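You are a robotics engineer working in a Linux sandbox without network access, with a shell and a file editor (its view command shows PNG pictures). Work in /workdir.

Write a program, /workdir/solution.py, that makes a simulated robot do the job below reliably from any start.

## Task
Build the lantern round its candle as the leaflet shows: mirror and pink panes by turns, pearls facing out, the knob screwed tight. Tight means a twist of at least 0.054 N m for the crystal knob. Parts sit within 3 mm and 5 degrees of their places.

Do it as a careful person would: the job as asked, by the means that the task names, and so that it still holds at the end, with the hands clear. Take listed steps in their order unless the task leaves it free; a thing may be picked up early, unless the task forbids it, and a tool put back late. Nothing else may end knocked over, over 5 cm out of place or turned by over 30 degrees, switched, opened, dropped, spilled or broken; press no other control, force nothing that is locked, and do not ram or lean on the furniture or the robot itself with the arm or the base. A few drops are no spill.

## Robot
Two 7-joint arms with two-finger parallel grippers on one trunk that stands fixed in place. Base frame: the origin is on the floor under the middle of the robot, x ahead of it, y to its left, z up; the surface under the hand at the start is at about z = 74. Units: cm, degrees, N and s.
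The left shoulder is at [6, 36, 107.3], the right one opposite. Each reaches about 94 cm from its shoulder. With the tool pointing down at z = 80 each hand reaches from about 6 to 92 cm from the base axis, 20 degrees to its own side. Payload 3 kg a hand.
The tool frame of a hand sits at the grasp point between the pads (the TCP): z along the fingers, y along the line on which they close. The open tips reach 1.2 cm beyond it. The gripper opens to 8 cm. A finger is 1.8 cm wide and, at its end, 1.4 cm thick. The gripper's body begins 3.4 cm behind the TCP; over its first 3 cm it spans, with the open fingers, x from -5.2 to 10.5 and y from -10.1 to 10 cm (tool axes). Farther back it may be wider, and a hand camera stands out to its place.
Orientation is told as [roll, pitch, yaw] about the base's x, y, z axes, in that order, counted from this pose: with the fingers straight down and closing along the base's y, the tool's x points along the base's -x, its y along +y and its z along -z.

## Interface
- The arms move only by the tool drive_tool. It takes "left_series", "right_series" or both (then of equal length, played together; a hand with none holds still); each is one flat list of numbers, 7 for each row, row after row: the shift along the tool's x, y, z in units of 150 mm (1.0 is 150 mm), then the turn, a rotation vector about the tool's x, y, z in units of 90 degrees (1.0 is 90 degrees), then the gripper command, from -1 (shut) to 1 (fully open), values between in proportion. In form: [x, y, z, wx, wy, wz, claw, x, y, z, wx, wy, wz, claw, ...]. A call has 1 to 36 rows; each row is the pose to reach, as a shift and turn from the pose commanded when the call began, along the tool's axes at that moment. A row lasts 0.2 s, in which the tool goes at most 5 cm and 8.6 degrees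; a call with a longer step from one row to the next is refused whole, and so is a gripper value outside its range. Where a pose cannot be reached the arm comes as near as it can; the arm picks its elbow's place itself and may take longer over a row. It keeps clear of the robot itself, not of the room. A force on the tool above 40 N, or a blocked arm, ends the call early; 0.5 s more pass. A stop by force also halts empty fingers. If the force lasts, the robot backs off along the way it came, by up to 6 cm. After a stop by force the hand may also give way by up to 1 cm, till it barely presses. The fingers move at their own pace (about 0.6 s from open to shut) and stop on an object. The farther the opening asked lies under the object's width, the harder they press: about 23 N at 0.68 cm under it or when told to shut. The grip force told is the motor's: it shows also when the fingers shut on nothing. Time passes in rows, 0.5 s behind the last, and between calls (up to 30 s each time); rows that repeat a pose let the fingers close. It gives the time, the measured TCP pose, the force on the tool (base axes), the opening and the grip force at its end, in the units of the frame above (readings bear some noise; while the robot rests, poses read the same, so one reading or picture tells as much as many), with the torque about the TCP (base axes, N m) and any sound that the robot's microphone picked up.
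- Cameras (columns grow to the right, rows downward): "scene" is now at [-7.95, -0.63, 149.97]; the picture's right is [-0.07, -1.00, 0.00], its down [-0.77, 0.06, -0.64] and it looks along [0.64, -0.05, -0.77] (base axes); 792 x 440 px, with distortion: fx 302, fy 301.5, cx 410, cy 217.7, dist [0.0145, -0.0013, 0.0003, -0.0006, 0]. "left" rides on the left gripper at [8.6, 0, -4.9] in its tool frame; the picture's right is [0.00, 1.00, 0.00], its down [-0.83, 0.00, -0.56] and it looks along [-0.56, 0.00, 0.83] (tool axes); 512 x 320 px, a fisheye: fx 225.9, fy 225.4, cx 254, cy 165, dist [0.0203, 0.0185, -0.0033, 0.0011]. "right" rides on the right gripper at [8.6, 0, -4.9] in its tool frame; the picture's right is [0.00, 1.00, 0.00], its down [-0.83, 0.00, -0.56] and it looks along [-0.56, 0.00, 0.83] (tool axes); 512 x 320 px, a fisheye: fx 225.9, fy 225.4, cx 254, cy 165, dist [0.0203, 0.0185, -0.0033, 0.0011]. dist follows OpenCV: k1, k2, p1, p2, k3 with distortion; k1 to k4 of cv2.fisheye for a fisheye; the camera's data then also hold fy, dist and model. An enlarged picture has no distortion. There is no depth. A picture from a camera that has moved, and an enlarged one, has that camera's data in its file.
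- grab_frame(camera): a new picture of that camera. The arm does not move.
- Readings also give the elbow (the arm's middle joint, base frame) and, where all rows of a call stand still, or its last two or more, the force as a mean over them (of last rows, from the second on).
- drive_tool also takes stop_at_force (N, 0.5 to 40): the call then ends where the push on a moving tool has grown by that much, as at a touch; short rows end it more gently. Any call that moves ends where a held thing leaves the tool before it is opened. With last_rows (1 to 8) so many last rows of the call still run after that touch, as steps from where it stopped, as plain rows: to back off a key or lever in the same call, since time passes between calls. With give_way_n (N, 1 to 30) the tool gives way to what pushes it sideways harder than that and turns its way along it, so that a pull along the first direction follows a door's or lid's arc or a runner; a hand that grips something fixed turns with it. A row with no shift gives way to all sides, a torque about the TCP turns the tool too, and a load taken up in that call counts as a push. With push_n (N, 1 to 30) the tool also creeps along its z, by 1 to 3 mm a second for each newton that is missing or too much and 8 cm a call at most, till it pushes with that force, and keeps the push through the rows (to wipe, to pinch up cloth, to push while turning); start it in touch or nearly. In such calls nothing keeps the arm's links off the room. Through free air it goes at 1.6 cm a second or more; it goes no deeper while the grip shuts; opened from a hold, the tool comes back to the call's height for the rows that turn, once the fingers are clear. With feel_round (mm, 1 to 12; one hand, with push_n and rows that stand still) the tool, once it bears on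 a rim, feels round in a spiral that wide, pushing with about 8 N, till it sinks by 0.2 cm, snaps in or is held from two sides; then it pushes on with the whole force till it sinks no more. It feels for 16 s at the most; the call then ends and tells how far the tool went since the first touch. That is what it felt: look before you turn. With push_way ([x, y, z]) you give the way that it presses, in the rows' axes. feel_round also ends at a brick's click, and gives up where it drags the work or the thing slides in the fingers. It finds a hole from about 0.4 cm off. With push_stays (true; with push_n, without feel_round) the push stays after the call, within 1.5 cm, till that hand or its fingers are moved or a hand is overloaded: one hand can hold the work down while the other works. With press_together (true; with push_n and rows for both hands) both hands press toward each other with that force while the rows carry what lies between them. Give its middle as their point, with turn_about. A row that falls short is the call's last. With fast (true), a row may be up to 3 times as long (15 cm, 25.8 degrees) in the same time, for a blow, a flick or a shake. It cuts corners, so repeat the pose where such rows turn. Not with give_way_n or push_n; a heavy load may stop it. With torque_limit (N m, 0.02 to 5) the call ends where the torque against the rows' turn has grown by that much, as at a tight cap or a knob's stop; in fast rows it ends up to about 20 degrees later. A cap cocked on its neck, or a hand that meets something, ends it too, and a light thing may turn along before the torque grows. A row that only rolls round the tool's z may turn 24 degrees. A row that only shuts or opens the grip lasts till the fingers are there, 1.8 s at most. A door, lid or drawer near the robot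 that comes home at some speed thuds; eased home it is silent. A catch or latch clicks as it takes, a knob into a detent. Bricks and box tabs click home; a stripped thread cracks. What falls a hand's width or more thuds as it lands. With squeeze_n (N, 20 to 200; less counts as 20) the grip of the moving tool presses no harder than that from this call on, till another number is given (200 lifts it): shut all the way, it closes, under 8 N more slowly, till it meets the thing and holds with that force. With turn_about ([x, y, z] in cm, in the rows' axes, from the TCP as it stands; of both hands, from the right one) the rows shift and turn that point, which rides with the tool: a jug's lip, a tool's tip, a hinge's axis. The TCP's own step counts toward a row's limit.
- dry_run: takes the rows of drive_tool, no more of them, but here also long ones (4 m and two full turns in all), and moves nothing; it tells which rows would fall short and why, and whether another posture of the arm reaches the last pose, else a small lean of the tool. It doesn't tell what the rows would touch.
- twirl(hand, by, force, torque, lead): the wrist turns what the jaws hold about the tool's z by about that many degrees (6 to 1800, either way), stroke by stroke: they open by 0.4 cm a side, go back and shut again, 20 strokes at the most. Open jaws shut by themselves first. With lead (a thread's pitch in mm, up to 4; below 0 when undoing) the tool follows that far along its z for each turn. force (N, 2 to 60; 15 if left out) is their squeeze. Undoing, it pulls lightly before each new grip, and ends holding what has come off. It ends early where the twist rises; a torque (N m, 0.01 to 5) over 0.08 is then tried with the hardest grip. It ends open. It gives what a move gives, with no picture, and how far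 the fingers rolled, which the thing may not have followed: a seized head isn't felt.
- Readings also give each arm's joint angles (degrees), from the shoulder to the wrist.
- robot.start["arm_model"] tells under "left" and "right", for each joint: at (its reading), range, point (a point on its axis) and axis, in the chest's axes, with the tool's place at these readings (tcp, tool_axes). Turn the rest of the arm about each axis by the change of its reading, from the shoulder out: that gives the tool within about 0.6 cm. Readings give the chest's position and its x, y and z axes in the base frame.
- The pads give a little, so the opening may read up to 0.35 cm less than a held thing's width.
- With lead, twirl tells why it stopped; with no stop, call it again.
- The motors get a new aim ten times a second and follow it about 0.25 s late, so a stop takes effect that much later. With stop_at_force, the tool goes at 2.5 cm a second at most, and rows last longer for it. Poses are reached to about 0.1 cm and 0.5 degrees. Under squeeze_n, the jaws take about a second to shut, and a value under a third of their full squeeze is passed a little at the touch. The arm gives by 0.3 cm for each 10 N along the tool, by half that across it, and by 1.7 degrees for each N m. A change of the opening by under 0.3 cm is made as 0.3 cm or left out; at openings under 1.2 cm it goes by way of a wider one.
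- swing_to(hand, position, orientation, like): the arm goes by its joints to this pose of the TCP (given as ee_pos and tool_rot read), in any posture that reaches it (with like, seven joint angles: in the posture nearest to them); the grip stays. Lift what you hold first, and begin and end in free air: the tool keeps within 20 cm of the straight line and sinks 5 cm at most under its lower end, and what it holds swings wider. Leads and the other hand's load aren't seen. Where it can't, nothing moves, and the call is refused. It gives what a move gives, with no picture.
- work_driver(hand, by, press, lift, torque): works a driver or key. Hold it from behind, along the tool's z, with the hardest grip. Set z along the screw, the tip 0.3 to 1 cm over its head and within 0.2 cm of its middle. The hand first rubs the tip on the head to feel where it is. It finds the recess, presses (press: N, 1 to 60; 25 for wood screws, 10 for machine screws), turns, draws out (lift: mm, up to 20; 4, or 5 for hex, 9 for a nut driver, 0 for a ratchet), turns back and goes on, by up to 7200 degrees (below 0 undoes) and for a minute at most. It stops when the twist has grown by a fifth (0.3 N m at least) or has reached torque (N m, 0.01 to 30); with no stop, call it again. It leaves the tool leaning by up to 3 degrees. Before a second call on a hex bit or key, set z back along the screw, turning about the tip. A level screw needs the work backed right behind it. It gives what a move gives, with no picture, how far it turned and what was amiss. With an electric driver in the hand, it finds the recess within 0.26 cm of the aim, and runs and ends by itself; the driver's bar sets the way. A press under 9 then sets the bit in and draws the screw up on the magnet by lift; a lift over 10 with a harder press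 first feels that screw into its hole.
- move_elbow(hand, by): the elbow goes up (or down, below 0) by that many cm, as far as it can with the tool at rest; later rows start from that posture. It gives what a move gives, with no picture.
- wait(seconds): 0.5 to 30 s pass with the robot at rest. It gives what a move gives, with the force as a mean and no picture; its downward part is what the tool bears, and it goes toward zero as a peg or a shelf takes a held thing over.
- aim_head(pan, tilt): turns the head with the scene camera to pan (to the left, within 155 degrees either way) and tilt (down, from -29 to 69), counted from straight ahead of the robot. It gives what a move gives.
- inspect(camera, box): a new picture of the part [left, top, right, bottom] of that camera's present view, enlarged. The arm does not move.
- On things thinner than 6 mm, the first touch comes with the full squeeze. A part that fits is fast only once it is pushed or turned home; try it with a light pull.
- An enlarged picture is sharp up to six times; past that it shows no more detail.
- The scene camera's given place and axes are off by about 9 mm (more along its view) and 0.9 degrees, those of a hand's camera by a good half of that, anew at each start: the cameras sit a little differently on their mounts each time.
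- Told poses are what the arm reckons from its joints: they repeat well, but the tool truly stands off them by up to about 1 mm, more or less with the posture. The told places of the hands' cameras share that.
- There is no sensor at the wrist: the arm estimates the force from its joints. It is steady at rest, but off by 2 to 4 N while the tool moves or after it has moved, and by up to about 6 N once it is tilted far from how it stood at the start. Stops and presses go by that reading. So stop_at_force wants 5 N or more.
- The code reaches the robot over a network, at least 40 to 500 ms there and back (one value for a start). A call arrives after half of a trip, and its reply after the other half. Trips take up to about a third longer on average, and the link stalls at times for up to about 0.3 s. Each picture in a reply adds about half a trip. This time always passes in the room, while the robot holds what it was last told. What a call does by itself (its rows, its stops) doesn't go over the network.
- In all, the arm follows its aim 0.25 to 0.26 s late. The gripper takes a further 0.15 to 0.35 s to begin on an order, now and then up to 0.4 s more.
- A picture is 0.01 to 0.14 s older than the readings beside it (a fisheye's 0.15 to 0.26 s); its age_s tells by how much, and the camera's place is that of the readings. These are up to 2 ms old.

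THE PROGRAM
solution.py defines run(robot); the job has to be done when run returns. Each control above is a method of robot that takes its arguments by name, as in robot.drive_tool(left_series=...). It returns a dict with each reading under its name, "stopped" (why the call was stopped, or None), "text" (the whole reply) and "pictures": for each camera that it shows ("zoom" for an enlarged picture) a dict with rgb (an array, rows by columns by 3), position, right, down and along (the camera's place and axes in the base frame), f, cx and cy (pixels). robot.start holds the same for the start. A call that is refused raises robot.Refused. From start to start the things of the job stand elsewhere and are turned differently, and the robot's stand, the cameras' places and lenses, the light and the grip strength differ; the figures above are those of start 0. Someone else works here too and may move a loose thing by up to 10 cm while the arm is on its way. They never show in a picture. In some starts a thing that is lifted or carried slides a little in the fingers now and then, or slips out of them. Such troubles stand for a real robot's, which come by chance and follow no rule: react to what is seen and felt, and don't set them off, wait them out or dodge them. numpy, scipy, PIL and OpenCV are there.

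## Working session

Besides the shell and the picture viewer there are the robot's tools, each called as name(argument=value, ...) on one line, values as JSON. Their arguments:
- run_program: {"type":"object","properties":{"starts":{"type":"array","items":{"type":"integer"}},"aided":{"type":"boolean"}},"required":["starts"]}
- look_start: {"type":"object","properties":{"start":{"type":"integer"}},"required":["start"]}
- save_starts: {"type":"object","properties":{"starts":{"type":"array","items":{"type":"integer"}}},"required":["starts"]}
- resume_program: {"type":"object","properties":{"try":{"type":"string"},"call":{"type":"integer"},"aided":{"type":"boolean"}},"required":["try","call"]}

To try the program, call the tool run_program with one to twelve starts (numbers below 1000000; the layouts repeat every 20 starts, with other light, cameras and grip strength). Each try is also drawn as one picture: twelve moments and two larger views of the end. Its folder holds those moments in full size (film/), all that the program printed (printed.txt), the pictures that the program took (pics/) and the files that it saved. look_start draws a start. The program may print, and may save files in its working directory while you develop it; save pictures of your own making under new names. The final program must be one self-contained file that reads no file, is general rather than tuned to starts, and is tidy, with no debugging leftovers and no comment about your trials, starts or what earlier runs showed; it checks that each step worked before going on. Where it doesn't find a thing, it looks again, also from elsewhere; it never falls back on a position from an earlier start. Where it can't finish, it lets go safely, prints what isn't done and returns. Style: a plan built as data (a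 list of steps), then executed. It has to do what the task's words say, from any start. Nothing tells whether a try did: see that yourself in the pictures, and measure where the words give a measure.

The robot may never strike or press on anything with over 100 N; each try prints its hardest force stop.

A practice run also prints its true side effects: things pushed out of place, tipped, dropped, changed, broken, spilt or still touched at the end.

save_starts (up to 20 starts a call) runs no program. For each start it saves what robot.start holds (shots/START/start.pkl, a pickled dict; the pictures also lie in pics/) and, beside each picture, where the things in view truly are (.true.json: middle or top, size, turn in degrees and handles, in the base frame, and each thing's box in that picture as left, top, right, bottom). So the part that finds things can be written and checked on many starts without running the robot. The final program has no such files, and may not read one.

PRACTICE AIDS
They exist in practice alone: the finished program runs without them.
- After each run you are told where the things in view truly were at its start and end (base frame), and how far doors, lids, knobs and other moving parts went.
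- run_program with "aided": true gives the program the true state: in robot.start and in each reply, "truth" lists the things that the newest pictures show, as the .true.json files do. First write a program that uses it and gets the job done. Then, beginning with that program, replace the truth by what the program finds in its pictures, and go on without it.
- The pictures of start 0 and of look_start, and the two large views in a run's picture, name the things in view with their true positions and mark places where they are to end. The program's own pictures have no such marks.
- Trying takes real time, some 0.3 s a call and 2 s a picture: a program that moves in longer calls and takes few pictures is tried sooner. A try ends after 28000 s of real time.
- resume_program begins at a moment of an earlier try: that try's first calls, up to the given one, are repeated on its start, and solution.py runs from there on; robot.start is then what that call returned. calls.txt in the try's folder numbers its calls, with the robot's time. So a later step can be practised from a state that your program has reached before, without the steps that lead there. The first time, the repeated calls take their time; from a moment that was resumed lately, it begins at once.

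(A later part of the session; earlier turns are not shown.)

```bash
cd /workdir; wc -l src/*.py; cat src/1_geometry.py src/2_shapes.py
```

```text
  145 src/1_geometry.py
  280 src/2_shapes.py
  308 src/3_vision.py
  196 src/4_robot.py
  555 src/5_job.py
 1484 total
"""Build the mirror lantern: candle, three mirror panes, three pink panes, roof, knob.

Parts are found by fitting edge models to enlarged pictures. One hand carries a part while the
other hand's camera checks how it hangs in the fingers and where it has to go.
Units: cm, degrees, N. Poses are 4 x 4 matrices in the base frame.
"""
from copy import copy
from dataclasses import dataclass, replace
from functools import cached_property
from itertools import product

import cv2
import numpy as np
from scipy.optimize import least_squares
from scipy.spatial.transform import Rotation

# ------------------------------------------------------------------ geometry

X, Y, Z = np.eye(3)
TAN30 = np.tan(np.pi / 6)
STAR = np.array([way / np.linalg.norm(way) for way in product((-1, 0, 1), repeat=3) if any(way)])


def shift(x=0.0, y=0.0, z=0.0):
    matrix = np.eye(4)
    matrix[:3, 3] = x, y, z
    return matrix


def turn(x=0.0, y=0.0, z=0.0):
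    """The turn by a rotation vector in degrees."""
    matrix = np.eye(4)
    matrix[:3, :3] = Rotation.from_rotvec([x, y, z], degrees=True).as_matrix()
    return matrix


def nudge(six):
    return shift(*six[:3]) @ turn(*six[3:])


def six_of(pose):
    return np.r_[pose[:3, 3], Rotation.from_matrix(pose[:3, :3]).as_rotvec(degrees=True)]


def between(first, second):
    """The second pose as seen from the first."""
    return np.linalg.solve(first, second)


def carry(pose, points):
    return np.asarray(points, float) @ pose[:3, :3].T + pose[:3, 3]


def place_of(pose):
    return pose[:3, 3].copy()


def placed(pose, place):
    moved = pose.copy()
    moved[:3, 3] = place
    return moved


def lifted(pose, height):
    return placed(pose, [*pose[:2, 3], height])


def heading(vector):
    return np.degrees(np.arctan2(vector[1], vector[0]))


def toward(angle):
    return turn(z=angle)[:3, 0]


def tilt_of(pose):
    return np.degrees(np.arccos(np.clip(pose[2, 2], -1, 1)))


def wrap(angle, period=360.0):
    return (angle + period / 2) % period - period / 2


def unit(vector):
    return vector / (np.linalg.norm(vector, axis=-1, keepdims=True) + 1e-12)


def grid(reach, cell):
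    """Offsets out to a reach along x, y and z, one to a cell."""
    steps = [np.arange(-round(side / cell), round(side / cell) + 1) * cell for side in reach]
    return np.stack(np.meshgrid(*steps), -1).reshape(-1, 3)


def apart(first, second):
    """The distance between two poses and the angle between their z axes."""
    return np.linalg.norm(place_of(first) - place_of(second)), tilt_of(between(first, second))


def span(first, second):
    """The distance between two places as seen from above."""
    return np.linalg.norm((np.asarray(first) - second)[..., :2], axis=-1)


def prism(outline, low, high):
    """A convex upright solid as rows of outward planes (normal, offset)."""
    outline = np.array(outline, float)[:, :2]
    sides = np.roll(outline, -1, 0) - outline
    normals = unit(np.c_[sides[:, 1], -sides[:, 0]])
    normals *= np.sign(((outline - outline.mean(0)) * normals).sum(1))[:, None]
    walls = np.c_[normals, np.zeros(len(outline)), (normals * outline).sum(1)]
    return np.r_[walls, [[0, 0, 1, high], [0, 0, -1, -low]]]


def block(x0, x1, y0, y1, z0, z1):
    return prism([(x0, y0), (x1, y0), (x1, y1), (x0, y1)], z0, z1)


def fill(x0, x1, y0, y1, z0, z1):
    """Points all through a box, its corners among them."""
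    sides = [np.linspace(low, high, 2 + int((high - low) / 1.2)) for low, high in ((x0, x1), (y0, y1), (z0, z1))]
    return np.stack(np.meshgrid(*sides), -1).reshape(-1, 3)


def room(pose, boxes, points):
    """How near the nearest of some points comes to some boxes in a pose's frame; below 0 inside them."""
    points, boxes = carry(np.linalg.inv(pose), points)[:, None], np.array(boxes)
    return np.maximum(boxes[:, ::2] - points, points - boxes[:, 1::2]).max(2).min()


def carry_solids(pose, solids):
    turned = [planes[:, :3] @ pose[:3, :3].T for planes in solids]
    return [np.c_[normals, planes[:, 3] + normals @ pose[:3, 3]] for normals, planes in zip(turned, solids)]


def hidden(points, eye, solids):
    """Which points have a solid between themselves and the eye."""
    found = np.zeros(len(points), bool)
    for planes in solids:
        room = planes[:, 3] - 0.03 - points @ planes[:, :3].T
        rate = (eye - points) @ planes[:, :3].T
        cut = room / np.where(np.abs(rate) < 1e-9, 1e-9, rate)
        found |= np.where(rate < 0, cut, 0).max(1) < np.where(rate >= 0, cut, 1).min(1)
    return found


# ------------------------------------------------------------------ the parts

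TABLE = 74.0            # about; the hand cameras measure it
MAT = 1.0               # thickness of the mat under candle, roof and knob
PLATE, FLOOR = 1.0, 1.2     # rim of the frame's base plate, and the level that candle and panes stand on
POST_TOP = 10.0
GROOVE = 4.8            # from the frame's axis to the middle of a pane
CANDLE_RADIUS, CANDLE_HEIGHT, FLAME_HEIGHT = 2.25, 7.15, 1.55
PANE_WIDTH, PANE_HEIGHT, PANE_THICKNESS = 4.6, 10.6, 0.32
PEARL_HEIGHTS = (-1.8, 0, 1.8)      # over the pane's middle
STAND_TOP, STAND_FLOOR = 2.6, 0.6
STAND_SLOTS = [(x, y) for y in (-6, 0, 6) for x in (-4, 4)]
EAVE = 2.8              # the roof's frame lies at its eaves, this far over its foot
ROOF_LEVEL = 12.0       # of the eaves, on the lantern
BOSS_WIDTH, BOSS_FOOT, BOSS_TOP, STUD_TOP = 2.8, 2.2, 4.0, 4.9
BALL_RADIUS, COLLAR_RADIUS, KNOB_FOOT = 1.37, 0.88, 2.35    # the knob's frame lies in its ball
KNOB_LEAN = 80.0        # of a knob that lies on its side
# Boxes in the tool frame (from and to in x, y and z), a little larger than what they stand for.
PALM = [(-2.2, 2.2, -10.3, 10.3, -10.5, -3.3), (-5.4, 0, -1.8, 1.8, -8.2, -4.1)]
HAND_BODY = [*PALM, (0, 10.6, -1.5, 1.5, -10, -4.4), (-8, 5, -8, 8, -30, -10.5)]      # with camera and wrist


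def circle(radius, z, count):
    angles = np.linspace(0, 2 * np.pi, count, endpoint=False)
    points = np.c_[radius * np.cos(angles), radius * np.sin(angles), np.full(count, float(z))]
    return points, np.c_[-np.sin(angles), np.cos(angles), np.zeros(count)]


def drum(radius, *heights):
    return np.vstack([circle(radius, z, 8)[0] for z in heights])


def hexagon(apothem, z):
    return circle(apothem / np.cos(np.pi / 6), z, 6)[0]


def rectangle(x, y, width, depth, z):
    return np.array([(x + a * width / 2, y + b * depth / 2, z) for a, b in ((-1, -1), (1, -1), (1, 1), (-1, 1))])


class Shape:
    """A part's edges in its own frame, and the convex solids that hide some of them.

    An edge sample is a row of point, direction and contrast. Contrast is 1 where the picture
    gets brighter across the edge, -1 where it gets darker and 0 where that is not known.
    """

    def __init__(self, radius, low, high, rests=(), slack=(0, 0, 0), blur=0.035):
        self.radius, self.low, self.high = radius, low, high
        self.rests = rests          # the ways in which it may stand or lie on the table
        self.slack = slack          # how far its height, tilt and yaw may be from the nearest of those
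        self.blur = blur            # how far its true edges may be from the samples
        self.thin = False           # it is known by its outline alone, which tells nothing from the side
        self.samples, self.filling = np.zeros((0, 7)), np.zeros((0, 3))
        self.solids, self.cylinders, self.balls = [], [], []

    @cached_property
    def skin(self):
        """The points that a hand has to keep clear of."""
        return np.r_[self.samples[:, :3], self.filling]

    @staticmethod
    def rows(points, directions, contrast=0):
        return np.c_[points, np.broadcast_to(directions, points.shape), np.full(len(points), contrast)]

    def line(self, start, end, count, contrast=0):
        start, end = np.array(start, float), np.array(end, float)
        points = start + (0.05 + 0.9 * (np.arange(count)[:, None] + 0.5) / count) * (end - start)
        self.samples = np.r_[self.samples, self.rows(points, unit(end - start), contrast)]

    def loop(self, corners, spacing):
        for start, end in zip(corners, np.roll(corners, -1, 0)):
            self.line(start, end, max(1, round(np.linalg.norm(end - start) / spacing)))

    def ring(self, radius, z, count, pose=np.eye(4)):
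        points, directions = circle(radius, z, count)
        self.samples = np.r_[self.samples, self.rows(carry(pose, points), directions @ pose[:3, :3].T)]

    def edges(self, eye):
        """The samples that an eye at this place sees, the outlines of round forms included."""
        if self.thin and abs(unit(eye)[1]) < 0.15:
            return self.samples[:0]
        rows = [self.samples]
        for radius, low, high, count in self.cylinders:
            spread = np.degrees(np.arccos(min(1, radius / (np.hypot(*eye[:2]) + 1e-9))))
            for side in (spread, -spread):
                foot = radius * toward(heading(eye) + side)
                rows.append(self.rows(foot + np.linspace(low, high, count)[:, None] * Z, Z))
        for centre, radius, count, cut in self.balls:
            sight = unit(eye - centre)
            across = unit(np.cross(sight, X if abs(sight[0]) < 0.9 else Y))
            axes = np.array([across, np.cross(sight, across), sight])
            ahead = radius ** 2 / np.linalg.norm(eye - centre)
            points, directions = circle(np.sqrt(radius ** 2 - ahead ** 2), ahead, count)
            outline = self.rows(centre + points @ axes, directions @ axes)
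            rows.append(outline[outline[:, :3] @ cut[:3] < cut[3]])
        rows = np.vstack(rows)
        return rows[~hidden(rows[:, :3], eye, self.solids)]


def frame_shape():
    """Six posts on a plate; each post is an inner and an outer lip with a groove between."""
    shape = Shape(6.9, 0, POST_TOP, [turn(z=yaw) for yaw in range(0, 60, 6)], (0.1, 0, 5))
    inner, outer, gap = 4.3, 5.305, 1.9
    for side in range(6):
        def at(out, along, z, side=side):
            return carry(turn(z=30 + 60 * side), (out, along, z))
        for way in (1, -1):
            for out, count, contrast in ((inner, 3, 1), (4.43, 3, -1), (5.17, 5, 1), (outer, 5, -1)):
                shape.line(at(out, way * gap, POST_TOP), at(out, way * out * TAN30, POST_TOP), count, contrast * way)
            for out, top, count in ((inner, 9.8, 8), (outer, 9.8, 8), (4.615, 9.1, 4), (4.99, 9.1, 4)):
                shape.line(at(out, way * gap, PLATE + 0.3), at(out, way * gap, top), count)
            shape.line(at(outer, way * gap, PLATE), at(outer, way * outer * TAN30, PLATE), 2)
            corners = ((inner, gap), (outer, gap), (outer, outer * TAN30), (inner, inner * TAN30))
            shape.solids.append(prism([at(out, way * along, 0) for out, along in corners], PLATE, POST_TOP))
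        shape.line(at(outer, outer * TAN30, PLATE + 0.3), at(outer, outer * TAN30, 9.8), 8)
    shape.loop(hexagon(6.0, PLATE), 0.6)
    shape.ring(2.64, 1.55, 24)
    return shape


def stand_shape():
    shape = Shape(12.0, 0, STAND_TOP, [turn(z=yaw) for yaw in range(0, 180, 4)], (0.1, 0, 4))
    shape.loop(rectangle(0, 0, 16, 18, STAND_TOP), 0.5)
    for x, y in STAND_SLOTS:
        shape.loop(rectangle(x, y, 4.72, 0.4, STAND_TOP), 0.8)
    shape.solids.append(block(-8, 8, -9, 9, 0, STAND_TOP))
    shape.filling = fill(-8, 8, -9, 9, STAND_TOP - 1, STAND_TOP)
    return shape


def candle_shape(fallen=False):
    """The candle's frame lies in the middle of its wax."""
    half = CANDLE_HEIGHT / 2
    lying = [shift(z=CANDLE_RADIUS) @ turn(z=yaw) @ turn(x=-90) for yaw in range(0, 360, 10)]
    rests = [shift(z=level) @ rest for level in (MAT, 0) for rest in (lying if fallen else [shift(z=half)])]
    shape = Shape(CANDLE_RADIUS, -half, half + FLAME_HEIGHT, rests, (0.5, 8, 8) if fallen else (0.3, 0, 0), 0.07)
    shape.ring(CANDLE_RADIUS, half - 0.03, 48)
    shape.ring(CANDLE_RADIUS - 0.01, -half, 48)
    shape.cylinders.append((CANDLE_RADIUS + 0.01, 0.3 - half, half - 0.3, 20))
    if fallen:      # the flame tells the ends apart
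        shape.cylinders.append((0.42, half + 0.35, half + 0.85, 8))
    shape.solids.append(prism(circle(CANDLE_RADIUS, 0, 16)[0], -half, half))
    return shape


def pane_shape(outline=True, mirror=False):
    """The pane's frame lies in its middle, x along its width; the pearls are on its -y face."""
    half_x, half_y, half_z = PANE_WIDTH / 2, PANE_THICKNESS / 2, PANE_HEIGHT / 2
    shape, upright = Shape(half_x, -half_z, half_z), turn(x=90)
    for y in (-half_y, half_y):
        if outline:
            shape.loop(carry(upright, rectangle(0, 0, PANE_WIDTH, PANE_HEIGHT, -y)), 0.4)
        if mirror:
            shape.loop(carry(upright, rectangle(0, 0, PANE_WIDTH - 1.2, PANE_HEIGHT - 1.2, -y)), 0.8)
    for z in PEARL_HEIGHTS:
        shape.ring(0.49, half_y, 16, shift(z=z) @ upright)
        shape.balls.append((np.array([0, -0.06, z]), 0.5, 28, np.array([0, 1, 0, -half_y - 0.03])))
        shape.solids.append(np.r_[np.c_[STAR, 0.43 + STAR @ (0, -0.06, z)], [[0, 1, 0, -half_y + 0.03]]])
    if mirror:
        shape.solids.append(block(-half_x, half_x, -half_y, half_y, -half_z, half_z))
    return shape


def fallen_pane_shape(mirror=False):
    """A pane with either face up, flat or aslant, its lower end on the table or on the stand."""
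    ways = [(0, 90), (0, 72), (0, 48), (STAND_TOP, 90), (STAND_TOP, 37), (STAND_TOP, 18)]
    rests = [shift(z=level + PANE_THICKNESS / 2 + PANE_HEIGHT / 2 * np.cos(np.radians(tilt)))
             @ turn(z=yaw) @ turn(x=-tilt) for level, tilt in ways for yaw in range(0, 180 if tilt == 90 else 360, 8)]
    shape, upright = Shape(PANE_WIDTH / 2, -PANE_HEIGHT / 2, PANE_HEIGHT / 2, rests, (0.8, 12, 5), 0.05), turn(x=90)
    for less in (0, 1.2) if mirror else (0,):
        shape.loop(carry(upright, rectangle(0, 0, PANE_WIDTH - less, PANE_HEIGHT - less, PANE_THICKNESS / 2)), 0.4)
    for z in () if mirror else PEARL_HEIGHTS:
        shape.ring(0.49, 0, 20, shift(z=z) @ upright)
    shape.thin = True
    return shape


def roof_shape():
    rests = [shift(z=EAVE + 0.6 * MAT) @ turn(z=yaw) for yaw in range(0, 60, 6)]
    shape = Shape(6.9, -EAVE, STUD_TOP, rests, (0.8, 11, 5))
    eaves, foot, top = hexagon(5.91, 0), hexagon(BOSS_WIDTH / 2, BOSS_FOOT), hexagon(BOSS_WIDTH / 2, BOSS_TOP)
    shape.loop(eaves, 0.45)
    shape.loop(foot, 0.45)
    shape.loop(top, 0.25)
    for eave, low, high in zip(eaves, foot, top):
        shape.line(eave, low, 8)
        shape.line(low, high, 4)
        shape.line(eave, eave - 2.0 * Z, 4)
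    shape.cylinders.append((0.295, BOSS_TOP + 0.1, STUD_TOP - 0.3, 4))
    slopes = unit(np.cross(np.roll(eaves, -1, 0) - eaves, foot - eaves))
    body = np.r_[prism(eaves, -2.2, BOSS_FOOT), np.c_[slopes, (slopes * eaves).sum(1)]]
    shape.solids += [body, prism(top, BOSS_FOOT, BOSS_TOP)]
    return shape


def knob_shape():
    upright = [shift(z=KNOB_FOOT)]
    lying = [shift(z=1.3) @ turn(z=yaw) @ turn(y=KNOB_LEAN) for yaw in range(0, 360, 15)]
    rests = [shift(z=height) @ rest for height in (MAT, 0) for rest in upright + lying]
    shape = Shape(1.6, -KNOB_FOOT, BALL_RADIUS, rests, (0.25, 0, 12), blur=0.07)
    shape.balls.append((np.zeros(3), BALL_RADIUS, 48, np.array([0, 0, -1, 1.05])))
    shape.cylinders.append((COLLAR_RADIUS, 0.1 - KNOB_FOOT, -1.3, 10))
    shape.ring(COLLAR_RADIUS - 0.01, -KNOB_FOOT, 36)
    shape.solids += [prism(circle(COLLAR_RADIUS, 0, 16)[0], -KNOB_FOOT, -1.0),
                     np.c_[STAR, np.full(len(STAR), 0.88 * BALL_RADIUS)]]
    return shape


def finger_boxes(opening):
    pieces = [(1.0, -0.05, 1.55, -0.8, 1.3), (1.1, 0.8, 2.3, -2.0, -0.5), (1.2, 1.3, 2.9, -3.4, -1.5)]
    return [(-x, x, *sorted(way * (opening / 2 + y) for y in (inner, outer)), low, high)
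            for x, inner, outer, low, high in pieces for way in (1, -1)]


SHAPES = {
    "frame": frame_shape(), "stand": stand_shape(), "candle": candle_shape(), "roof": roof_shape(),
    "knob": knob_shape(), "mirror pane": pane_shape(mirror=True), "pink pane": pane_shape(),
    "pearls": pane_shape(outline=False), "fallen candle": candle_shape(fallen=True),
    "fallen mirror pane": fallen_pane_shape(mirror=True), "fallen pink pane": fallen_pane_shape(),
}


@dataclass(eq=False)
class Part:
    """A part, its pose and how well the pictures bear that pose out."""
    kind: str
    pose: np.ndarray
    doubt: tuple = (0,) * 6     # of the pose, along and about the part's level axes
    riders: tuple = ()          # the parts that sit in or on it, with poses in its own frame
    share: float = 0.0          # of its visible edge samples, those that lie on an edge in the pictures
    count: int = 0              # visible edge samples

    @property
    def shape(self):
        return SHAPES[self.kind]

    @property
    def place(self):
        return place_of(self.pose)

    @property
    def axes(self):
        """A level frame at the part, turned as the part is."""
        return shift(*self.place) @ turn(z=heading(self.pose[:, 0]))

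    def carried(self, pose):
        return replace(self, pose=pose @ self.pose)

    def nudged(self, six):
        return self.carried(self.axes @ nudge(six) @ np.linalg.inv(self.axes))

    def cargo(self):
        return [rider.carried(self.pose) for rider in self.riders]

    def solids(self):
        return carry_solids(self.pose, self.shape.solids) + solids_of(self.cargo())

    def hull(self, margin=0.0):
        """Points on a drum round the part."""
        shape, up = self.shape, min(margin, 2)
        return carry(self.pose, drum(shape.radius + margin, shape.low - up, shape.high + up))

    def skin(self):
        return carry(self.pose, self.shape.skin)

    def loosened(self, aside, slack=None):
        """The part with the doubt of one that may have slid so far over the table."""
        up, tilt, yaw = self.shape.slack if slack is None else slack
        return replace(self, doubt=(aside, aside, up, tilt, tilt, yaw))


def solids_of(parts):
    return [solid for part in parts for solid in part.solids()]


def with_riders(parts):
    return [each for part in parts for each in (part, *part.cargo())]
```

```bash
cd /workdir; cat src/3_vision.py
```

```text
# ------------------------------------------------------------------ vision

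BINS = 12               # edge directions that the search tells apart
RIM_CONTRAST = 1.25     # a mirror's rim is brighter than the stand, and this much brighter than its own border
PEARL_EVIDENCE = 0.15   # the least search score of pearls that are there
WORK_X, WORK_Y = (24, 84), (-62, 56)        # the part of the table that the hands can work on


def camera_pose(picture):
    axes = np.array([picture["right"], picture["down"], picture["along"]]).T
    pose = shift(*picture["position"])
    pose[:3, :3] = Rotation.from_matrix(axes).as_matrix()
    return pose


class Camera:
    """A camera's lens, and how it truly sits compared with what is told."""

    def __init__(self, name, picture):
        self.name, self.lens, self.error = name, picture, np.eye(4)
        self.doubt = 1.5        # of the places that it sees, till its error has been measured

    def box(self, told, points):
        """The part of the plain picture that shows these points."""
        lens, k = self.lens, self.lens["dist"]
        x, y, z = carry(np.linalg.inv(told @ self.error), points).T
        off = np.hypot(x, y) + 1e-9
        if lens["model"] == "fisheye":
            angle = np.arctan2(off, z)
            scale = angle * np.polyval([k[3], k[2], k[1], k[0], 1], angle ** 2) / off
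        else:
            scale = np.polyval([k[1], k[0], 1], (off / z) ** 2) / z
        pixels = np.c_[lens["cx"] + lens["f"] * x * scale, lens["cy"] + lens["fy"] * y * scale]
        size = np.array(lens["rgb"].shape[1::-1])
        low = np.clip(pixels.min(0), 0, size - 24)
        return [int(edge) for edge in (*low, *np.clip(pixels.max(0), low + 24, size))]


class View:
    """An enlarged picture, with the solids that stood in the way when it was taken."""

    def __init__(self, picture, camera, screens=()):
        self.camera, self.told, self.screens = camera, camera_pose(picture), list(screens)
        self.focal, self.centre = picture["f"], np.array([picture["cx"], picture["cy"]])
        self.rgb = picture["rgb"]
        self.size = np.array(self.rgb.shape[1::-1])
        self.image = cv2.GaussianBlur(16 * np.sqrt(self.rgb.astype(np.float32) + 8), (0, 0), 0.8)
        dx, dy = (cv2.Sobel(self.image, cv2.CV_32F, *order) / 8 for order in ((1, 0), (0, 1)))
        best = (dx * dx + dy * dy).argmax(2)[..., None]
        dx, dy = (np.take_along_axis(slope, best, 2)[..., 0] for slope in (dx, dy))
        self.steepness, self.angle = np.hypot(dx, dy), np.arctan2(dy, dx)
        self.grain = 2.5 * np.median(self.steepness) + 0.3      # slopes below this may be mere noise
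        self.maps, self.fresh = {}, np.ones(self.angle.shape, np.uint8)

    @property
    def pose(self):
        return self.told @ self.camera.error

    def pixels(self, points):
        """Where points given in the camera's own frame show."""
        return self.centre + self.focal * points[..., :2] / np.maximum(points[..., 2:], 0.1)

    def scale(self, place):
        """Pixels to a centimetre at a place."""
        return self.focal / np.linalg.norm(place - place_of(self.pose))

    def colours(self, points):
        at = self.pixels(carry(np.linalg.inv(self.pose), points)).astype(np.float32)
        return cv2.remap(self.rgb, at[None, :, 0], at[None, :, 1], cv2.INTER_LINEAR)[0]

    def outline(self, shape, pose, screens=()):
        """A part's visible samples, their places in the camera's frame and their picture normals."""
        eye, seen = place_of(self.pose), between(self.pose, pose)
        rows = shape.edges(carry(np.linalg.inv(pose), eye))
        rows = rows[~hidden(carry(pose, rows[:, :3]), eye, [*self.screens, *screens])]
        points = carry(seen, rows[:, :3])
        along = unit(self.pixels(carry(seen, rows[:, :3] + 0.01 * rows[:, 3:6])) - self.pixels(points))
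        return rows, points, np.c_[-along[:, 1], along[:, 0]]

    def blot_out(self, parts):
        """Leave out from now on the edges of parts that are known, and all that shows of the frame."""
        for part in with_riders(parts):
            _, points, normals = self.outline(part.shape, part.pose)
            size = 0.3 * self.scale(part.place)
            for middle, along in zip(self.pixels(points), size * normals[:, ::-1] * (-1, 1)):
                cv2.line(self.fresh, (middle - along).astype(int), (middle + along).astype(int), 0, max(2, int(size)))
            if part.kind == "frame":
                corners = self.pixels(carry(np.linalg.inv(self.pose), part.hull())).astype(np.int32)
                cv2.fillConvexPoly(self.fresh, cv2.convexHull(corners), 0)
        return self

    def edge_maps(self, spread):
        """For each direction, the evidence of an edge within so many pixels, less the clutter there."""
        if not self.maps:
            strength = self.fresh * np.clip((self.steepness - self.grain) / (self.steepness + 2 * self.grain), 0, 1)
            self.maps[0] = [strength * np.cos(self.angle - b * np.pi / BINS) ** 16 for b in range(BINS)]
        if spread not in self.maps:
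            disc = cv2.getStructuringElement(cv2.MORPH_ELLIPSE, (2 * spread + 1,) * 2)
            maps = np.array([cv2.dilate(layer, disc) for layer in self.maps[0]])
            maps[:, [0, -1]] = maps[:, :, [0, -1]] = 0
            self.maps[spread] = maps - 0.6 * maps.mean(0)
        return self.maps[spread]

    def nearest_edges(self, pixels, normals, contrast, reach):
        """How far along its normal each sample finds an edge, and that edge's strength."""
        steps = np.arange(-reach - 1, reach + 1.01, 0.5)
        profile = 0
        for aside in (-1.5, 0, 1.5):
            start = pixels + aside * np.c_[-normals[:, 1], normals[:, 0]]
            at = (start[:, None] + steps[:, None] * normals[:, None]).astype(np.float32)
            profile += cv2.remap(self.image, at[..., 0], at[..., 1], cv2.INTER_LINEAR,
                                 borderMode=cv2.BORDER_REPLICATE) / 3
        slope, steps = profile[:, 2:] - profile[:, :-2], steps[2:-2]
        size = np.sqrt((slope ** 2).mean(2)) * (contrast[:, None] * slope.mean(2) >= 0)
        before, here, after = size[:, :-2], size[:, 1:-1], size[:, 2:]
        merit = (here >= before) * (here > after) * np.sqrt(here) * np.exp(-(steps / reach) ** 2)
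        pick = np.arange(len(pixels)), merit.argmax(1)
        fine = 0.25 * (before - after)[pick] / np.minimum((before - 2 * here + after)[pick], -1e-6)
        return steps[pick[1]] + fine, here[pick] * (merit[pick] > 0)


def search(views, shape, poses, offsets, cell, screens=(), samples=160):
    """Try each pose moved by each offset; returns (score, pose) of each pose's best offset, best first."""
    found = []
    for pose in poses:
        scores = np.zeros(len(offsets))
        for view in views:
            _, points, normals = view.outline(shape, pose, screens)
            if len(points) < 12:
                continue
            some = np.unique(np.linspace(0, len(points) - 1, samples).astype(int))
            maps = view.edge_maps(max(1, round(0.6 * cell * view.scale(place_of(pose)))))
            bins = np.round(np.arctan2(*normals[some].T[::-1]) / np.pi * BINS).astype(np.int32) % BINS
            moves = (offsets @ view.pose[:3, :3]).astype(np.float32)
            x, y, z = (moves[:, None, k] + points[some, k].astype(np.float32) for k in range(3))
            zoom = np.float32(view.focal) / np.maximum(z, 0.1)
            column, row = (np.clip(side * zoom + np.float32(middle + 0.5), 0, size - 1).astype(np.int32)
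                           for side, middle, size in zip((x, y), view.centre, view.size))
            scores += maps.take((bins * view.size[1] + row) * view.size[0] + column).mean(1) / len(views)
        found.append((scores.max(), shift(*offsets[scores.argmax()]) @ pose))
    return sorted(found, key=lambda item: -item[0])


def edge_terms(view, part, screens, reach):
    """Rows of miss, weight, tolerance and hit limit (pixels), then slopes by the part's and the camera's pose."""
    rows, points, normals = view.outline(part.shape, part.pose, screens)
    pixels = view.pixels(points)
    inside = ((pixels > 4) & (pixels < view.size - 5)).all(1)
    inside[inside] = view.fresh[tuple(pixels[inside].round().astype(int).T[::-1])]
    rows, points, normals, pixels = rows[inside], points[inside], normals[inside], pixels[inside]
    if not len(rows):
        return np.zeros((0, 16))
    scale = view.scale(part.place)
    reach = max(2, round(max(reach, 1.5 * part.shape.blur) * scale))
    offset, strength = view.nearest_edges(pixels, normals, rows[:, 6], reach)
    pull = np.c_[normals, -(normals * points[:, :2]).sum(1) / points[:, 2]] * view.focal / points[:, 2:]
    push = pull @ between(view.pose, part.axes)[:3, :3]
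    arms = carry(between(part.axes, part.pose), rows[:, :3])
    limits = np.tile([reach / 4, max(1.0, part.shape.blur * scale)], (len(rows), 1))
    return np.c_[-offset, np.minimum(strength / 6, 1) * (strength > 0.6 * view.grain), limits,
                 push, np.radians(np.cross(arms, push)), -pull, np.radians(np.cross(pull, points))]


def fit(views, parts, screens=(), reach=0.2, camera=None, camera_doubt=(0,) * 6):
    """Pull the parts' poses (and one camera's error) onto the pictures' edges, each within its doubt."""
    parts = [replace(part) for part in parts]
    doubt = np.concatenate([*(part.doubt for part in parts), camera_doubt]).astype(float)
    free, total = doubt > 0, np.zeros(len(doubt))
    stiffness = (3 / doubt[free]) ** 2
    for width in np.r_[np.geomspace(reach, 0.06, 5), 0.05, 0.05] if free.any() else [0.06]:
        others = [part.cargo() + parts[:index] + parts[index + 1:] for index, part in enumerate(parts)]
        blocks = []
        for (index, part), view in product(enumerate(parts), views):
            terms = edge_terms(view, part, [*screens, *solids_of(others[index])], width)
            slopes = np.zeros((len(terms), len(doubt)))
            slopes[:, 6 * index:6 * index + 6] = terms[:, 4:10]
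            slopes[:, -6:] = terms[:, 10:] * (view.camera is camera)
            blocks.append(np.c_[np.full(len(terms), index), terms[:, :4], slopes[:, free]])
        rows = np.vstack(blocks)
        (owner, misses, weights, tolerance, limit), slopes = rows[:, :5].T, rows[:, 5:]
        step = np.zeros(len(doubt))
        for _ in range(6):
            left = misses + slopes @ step[free]
            trust = weights / (tolerance ** 2 + left ** 2)
            step[free] = -np.linalg.solve(slopes.T @ (slopes * trust[:, None]) + np.diag(stiffness),
                                          slopes.T @ (trust * misses) + stiffness * total[free])
        total += step
        for index, part in enumerate(parts):
            part.pose = part.nudged(step[6 * index:6 * index + 6]).pose
            hits = ((np.abs(left) < limit) & (weights > 0))[owner == index]
            part.share, part.count = hits.sum() / max(12, len(hits)), len(hits)
        if camera:
            camera.error = camera.error @ nudge(step[-6:])
    return parts


def home_in(views, part, screens=()):
    """Search the part's doubt from coarse to fine, then fit it."""
    shape, doubt = part.shape, np.add(part.doubt, max(view.camera.doubt for view in views))
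    size = max(shape.radius, shape.high, -shape.low)
    cell = max(0.1, doubt[:3].max() / 8, np.radians(doubt[3:].max()) * size / 4)
    offsets, turned = np.zeros(3), np.zeros(3)
    reach, covers = doubt[:3], [*screens, *solids_of(part.cargo())]
    while True:
        for _ in range(2):
            steps = np.degrees(cell / size) * np.vstack([np.zeros(3), *(k * np.eye(3) for k in (1, -1, 2, -2))])
            turns = [step for step in turned + steps if (np.abs(step) <= doubt[3:] + 1e-6).all()]
            tried = offsets + grid(reach, cell)
            tried = tried[(np.abs(tried) <= doubt[:3] + cell / 2).all(1)]
            poses = [part.nudged((0, 0, 0, *step)).pose for step in turns]
            best = search(views, shape, poses, tried @ part.axes[:3, :3].T, cell, covers)[0][1]
            offsets, turned = np.split(six_of(between(part.axes, best @ between(part.pose, part.axes))), 2)
            reach = np.full(3, 3 * cell)
        if cell <= 0.1:
            return fit(views, [replace(part, pose=best, doubt=doubt)], screens, 0.15)[0]
        cell = max(0.1, cell / 2)
        reach = np.full(3, 4 * cell)


def fit_pair(views, anchor, part):
    """Fit two parts to one hand's pictures of each and the other hand's picture of both.

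    The arms' reckonings differ a little, so the other hand's camera is first moved till it sees
    the anchor where the first one does.
    """
    anchor, seen = (home_in(some, anchor, part.solids()) for some in (views[:-1], views[-1:]))
    camera = views[-1].camera = copy(views[-1].camera)
    camera.error = between(views[-1].told, anchor.pose @ between(seen.pose, views[-1].pose))
    part = home_in(views[1:], part, anchor.solids())
    return fit(views, [anchor, part], reach=0.1, camera=camera, camera_doubt=np.repeat((0.05, 0.1), 3))


def identify(views, kind, place, screens=()):
    """The pose of a part that rests near a place on the table, in whichever way fits the pictures best."""
    shape = SHAPES[kind]
    poses = [shift(*place) @ rest for rest in shape.rests]
    found = search(views, shape, poses, grid((2, 2, 0), 0.25), 0.25, screens)
    parts = [home_in(views, Part(kind, pose).loosened(0.6), screens) for _, pose in found[:3]]
    return max(parts, key=lambda part: search(views, shape, [part.pose], np.zeros((1, 3)), 0.1, screens)[0][0])


def facing(views, pose):
    """A pane's pose, turned round if its pearls show better on the other face, and how well they show."""
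    def pearliness(pose):
        view = min(views, key=lambda view: between(pose, view.pose)[1, 3])
        return search([view], SHAPES["pearls"], [pose], grid((0.1, 0.1, 0.1), 0.1), 0.1)[0][0]

    return max(((each, pearliness(each)) for each in (pose, pose @ turn(z=180))), key=lambda item: item[1])


def read_slot(views, stand, slot):
    """The pane in a slot of the stand, with its pose in the stand's frame; None if the slot is empty."""
    def brightness(view, y, z):
        return view.colours(carry(pose, np.linspace((-2, y, z), (2, y, z), 15))).min(1) + 1.0

    pose, pearls = facing(views, stand.pose @ shift(*slot, STAND_FLOOR + PANE_HEIGHT / 2))
    wood = carry(stand.pose, np.linspace((0, -8, STAND_TOP), (0, 8, STAND_TOP), 17))
    over_wood, over_border = [], []
    for view in views:
        face = np.sign(between(pose, view.pose)[1, 3]) * PANE_THICKNESS / 2
        rim = brightness(view, 0, PANE_HEIGHT / 2)
        over_wood.append(rim / np.median(view.colours(wood).mean(1)))
        over_border.append(np.median(rim / brightness(view, face, PANE_HEIGHT / 2 - 0.32)))
    if np.median(over_wood) > 1 and max(over_border) > RIM_CONTRAST:
        return Part("mirror pane", between(stand.pose, pose))
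    return Part("pink pane", between(stand.pose, pose)) if pearls > PEARL_EVIDENCE else None


def measure_camera(views, frames, level, level_doubt):
    """From the poses at which one camera's pictures show the frame: the camera's error, the frame's
    pose, and how far the pictures disagree on it (in multiples of what the arm's reckoning explains)."""
    seen = [between(view.pose, frame.pose) for view, frame in zip(views, frames)]
    start = shift(*frames[0].place[:2], level) @ turn(z=heading(frames[0].pose[:, 0]))

    def standing(guess):
        return start @ shift(*guess[6:9]) @ turn(z=guess[9])

    def misses(guess):
        poses = [view.told @ nudge(guess[:6]) @ pose for view, pose in zip(views, seen)]
        offsets = [six_of(between(standing(guess), pose)) / (0.05, 0.05, 0.05, 0.2, 0.2, 0.1) for pose in poses]
        return np.r_[np.ravel(offsets), guess[:6], guess[8] / level_doubt]

    best = least_squares(misses, np.zeros(10), loss="soft_l1")
    return nudge(best.x[:6]), standing(best.x), np.abs(best.fun[:-7]).max()


def scan(views, kind, middle, reach):
    """The likeliest poses (with scores) of a part that rests on the table within reach of a place."""
    shape, level = SHAPES[kind], middle[2]
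    low, high = np.clip([middle[:2] - reach, middle[:2] + reach], *np.transpose([WORK_X, WORK_Y]))
    counts = np.ceil((high - low + 0.1) / (views[0].pose[2, 3] - level) * 4)
    tile, cell = (high - low) / counts, np.clip(shape.radius / 6, 0.25, 0.5)
    found = []
    for index in product(*map(np.arange, counts)):
        poses = [shift(*low + tile * np.add(index, 0.5), level) @ rest for rest in shape.rests]
        found += search(views, shape, poses, grid((*tile / 2, 0), cell), cell, samples=120)[:2]
    return found


def likeliest(found, count=3):
    """The best poses among some (score, pose) pairs that lie well apart."""
    kept = []
    for _, pose in sorted(found, key=lambda item: -item[0]):
        if all(apart(pose, other)[0] > 2 for other in kept):
            kept.append(pose)
    return kept[:count]
```

```bash
cd /workdir; cat src/4_robot.py
```

```text
# ------------------------------------------------------------------ the robot

FINGERS_DOWN = np.diag([-1.0, 1.0, -1.0, 1.0])
WRIST_MIDDLE, WRIST_RANGE = -45.0, 164.0        # of the last joint
HAND_LENGTH, WRIST_OFFSET = 21.0, 8.8           # from the TCP back to the last joint, and on to the wrist
ARM_REACH = 72.0        # from the shoulder to the wrist
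FULL_OPENING = 8.0
TOUCH = 7.0             # the force at which a feeling move stops


class Trouble(Exception):
    """A step did not work; the text tells what is amiss."""


class Blocked(Trouble):
    """Trying again is of no use while things stand as they do."""


def tool_at(place, yaw, pitch=0.0):
    """Fingers down; with a pitch above 0 they lean toward the hand's camera."""
    return shift(*place) @ turn(z=yaw) @ turn(y=pitch) @ FINGERS_DOWN


def yaw_and_lean(tool):
    """A tool's turn as a yaw, followed by a lean about a level axis."""
    rotation = tool @ FINGERS_DOWN
    yaw = np.degrees(np.arctan2(rotation[1, 0] - rotation[0, 1], rotation[0, 0] + rotation[1, 1]))
    return yaw, six_of(turn(z=-yaw) @ rotation)[3:]


class Link:
    """The robot with its newest readings."""

    def __init__(self, robot):
        self.robot, self.readings = robot, robot.start

    def call(self, name, **arguments):
        try:
            reply = getattr(self.robot, name)(**arguments)
        except self.robot.Refused as refusal:
            raise Trouble(f"{name} was refused: {refusal}") from refusal
        if "left_ee_pos" in reply:
            self.readings = reply
        return reply


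class Hand:
    def __init__(self, link, side):
        self.link, self.side = link, side
        self.sign = 1 if side == "left" else -1
        self.camera = Camera(side, link.readings["pictures"][side])
        self.mount = between(self.tool, camera_pose(self.camera.lens))
        self.shoulder = np.add(link.readings["chest position"], link.readings["arm_model"][side]["point"][0])
        self.aim, self.gap = self.tool, FULL_OPENING
        self.home, self.posture = tool_at((42, self.sign * 50, TABLE + 34), 0), list(self.reading("joint angles"))
        self.swung = False          # the arm is in a posture from which straight ways may fail
        self.load = None            # the part in the fingers, with its pose in the tool frame
        self.widths = None          # between which the opening lies while that part is held
        self.source = None          # the tool's pose when it took that part

    def reading(self, name):
        return self.link.readings[f"{self.side}_{name}"]

    @property
    def tool(self):
        pose = shift(*self.reading("ee_pos"))
        pose[:3, :3] = Rotation.from_euler("xyz", self.reading("tool_rot"), degrees=True).as_matrix()
        return pose @ FINGERS_DOWN

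    @property
    def opening(self):
        return self.reading("opening")

    def solids(self):
        return carry_solids(self.tool, [block(*box) for box in (*PALM, *finger_boxes(self.opening))])

    def skin(self):
        return carry(self.tool, np.vstack([fill(*box) for box in (*HAND_BODY, *finger_boxes(self.opening))]))

    def easy_yaw(self, place):
        """The yaw at which the wrist stands in the middle of its range."""
        return heading(np.asarray(place) - self.shoulder) + self.sign * WRIST_MIDDLE

    def strain(self, tool):
        """How far a pose turns the wrist from the middle of its range."""
        return abs(wrap(yaw_and_lean(tool)[0] - self.easy_yaw(place_of(tool))))

    def stretch(self, tool):
        """How far a pose lies beyond the arm's reach; below 0 within it."""
        x, y, z = carry(np.linalg.inv(tool), self.shoulder)
        return np.hypot(np.hypot(x, y) - WRIST_OFFSET, z + HAND_LENGTH) - ARM_REACH

    def path(self, goal, pace):
        """Poses from the present aim to a goal, the wrist turning the way that its range allows."""
        (yaw0, lean0), (yaw1, lean1) = yaw_and_lean(self.aim), yaw_and_lean(goal)
        start, end = place_of(self.aim), place_of(goal)
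        easy = self.easy_yaw(start)
        now = easy + self.sign * (self.reading("joint angles")[6] - WRIST_MIDDLE)
        yaw0 = now + wrap(yaw0 - now)
        if abs(wrap(yaw1 - yaw0)) < 10 and np.linalg.norm((end - start)[:2]) < 5:
            yaw1 = yaw0 + wrap(yaw1 - yaw0)
        else:
            yaw1 = self.easy_yaw(end) + wrap(yaw1 - self.easy_yaw(end))
        angle = abs(yaw1 - yaw0) + np.linalg.norm(lean1 - lean0)
        count = int(np.ceil(max(np.linalg.norm(end - start) / pace, angle / min(8, 4 * pace), 1)))
        return [shift(*start + share * (end - start)) @ turn(z=yaw0 + share * (yaw1 - yaw0))
                @ turn(*lean0 + share * (lean1 - lean0)) @ FINGERS_DOWN
                for share in np.arange(1, count + 1) / count]

    def series(self, poses):
        claw = 2 * self.gap / FULL_OPENING - 1
        rows = [(*six_of(between(self.aim, pose)) / (15, 15, 15, 90, 90, 90), claw) for pose in poses]
        return {f"{self.side}_series": [float(number) for row in rows for number in row]}

    def drive(self, poses, **options):
        """Play poses as rows; returns the reply of the last call made."""
        while poses:
            count = next((k for k, pose in enumerate(poses)
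                          if k == 36 or np.linalg.norm(six_of(between(self.aim, pose))[3:]) > 165), len(poses))
            reply = self.link.call("drive_tool", **self.series(poses[:count]), **options)
            self.aim, poses = poses[count - 1], poses[count:]
            miss = six_of(between(self.aim, self.tool))
            if reply["stopped"] or np.linalg.norm(miss[:3]) > 0.5 or np.linalg.norm(miss[3:]) > 1.5:
                self.aim = self.tool
            if reply["stopped"]:
                break
        return reply

    def move(self, goal, pace=4.0, rest=0, leeway=1.0):
        """Go straight to a goal through free air."""
        poses = self.path(goal, pace)
        reply = self.drive(poses + poses[-1:] * rest)
        self.aim = self.aim @ nudge(0.3 * six_of(between(self.aim, self.tool)))
        miss = six_of(between(goal, self.tool))
        if reply["stopped"] or np.linalg.norm(miss[:3]) > leeway or np.linalg.norm(miss[3:]) > 3 * leeway:
            why = reply["stopped"] or "it is out of reach"
            raise Trouble(f"the {self.side} hand did not get to {place_of(goal).round()}: {why}")

    def feel(self, goal, enough, pace=0.5):
        """Go toward a goal till the tool is near enough or bears on something; returns how far short it is."""
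        short = np.inf
        for _ in range(5):
            self.drive(self.path(goal, pace), stop_at_force=TOUCH)
            before, short = short, np.linalg.norm(place_of(goal) - place_of(self.tool))
            if short < enough or before - short < 0.1:
                break
        return short

    def swing(self, goal):
        """Go by the joints, high over the table, to a pose that may lean far."""
        angles = Rotation.from_matrix((goal @ FINGERS_DOWN)[:3, :3]).as_euler("xyz", degrees=True)
        reply = self.link.call("swing_to", hand=self.side, position=place_of(goal).tolist(),
                               orientation=angles.tolist(), like=[float(angle) for angle in self.posture])
        self.aim, self.swung = self.tool, goal is not self.home
        if reply["stopped"]:
            raise Trouble(f"the {self.side} hand did not get to {place_of(goal).round()}: {reply['stopped']}")

    def travel(self, goal, height, rest=0, leeway=1.0):
        """Rise to a safe height, cross over there and come down on the goal."""
        if self.swung:
            self.move(self.aim @ shift(z=-8), leeway=8)
            self.swing(self.home)
        if self.aim[2, 3] < height - 0.5:
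            self.move(lifted(self.aim, height), leeway=5)
        if goal[2, 3] < height - 0.5:
            self.move(lifted(goal, height), leeway=max(leeway, 2))
        self.move(goal, rest=rest, leeway=leeway)

    def fingers(self, gap):
        """Set the opening; 0 grips as hard as the hand can."""
        self.gap = min(gap, FULL_OPENING)
        self.drive([self.aim] * 3)

    def viewpoint(self, target, distance, yaw, pitch=0.0, angle=26.0):
        """The tool pose whose camera sees a target at an angle from the fingers' direction.

        Where that is out of reach, the pose leans about the target toward the shoulder.
        """
        sight = np.array([-np.sin(np.radians(angle)), 0, np.cos(np.radians(angle))])
        pose = tool_at(np.zeros(3), yaw, pitch) @ shift(*-place_of(self.mount) - distance * sight)
        axis = unit(np.cross(Z, self.shoulder - target))
        poses = [shift(*target) @ turn(*lean * axis) @ pose for lean in range(0, 25, 3)]
        return next((pose for pose in poses if self.stretch(pose) < -2), poses[-1])

    def look(self, points, screens):
        """An enlarged picture of some points, taken once the arm has come to rest."""
        for _ in range(5):
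            before = self.tool
            self.link.call("wait", seconds=0.5)
            if np.abs(six_of(between(before, self.tool)) / np.repeat((0.025, 0.15), 3)).max() < 1:
                break
        box = self.camera.box(self.tool @ self.mount, points)
        picture = self.link.call("inspect", camera=self.side, box=box)["pictures"]["zoom"]
        return View(picture, self.camera, screens)
```

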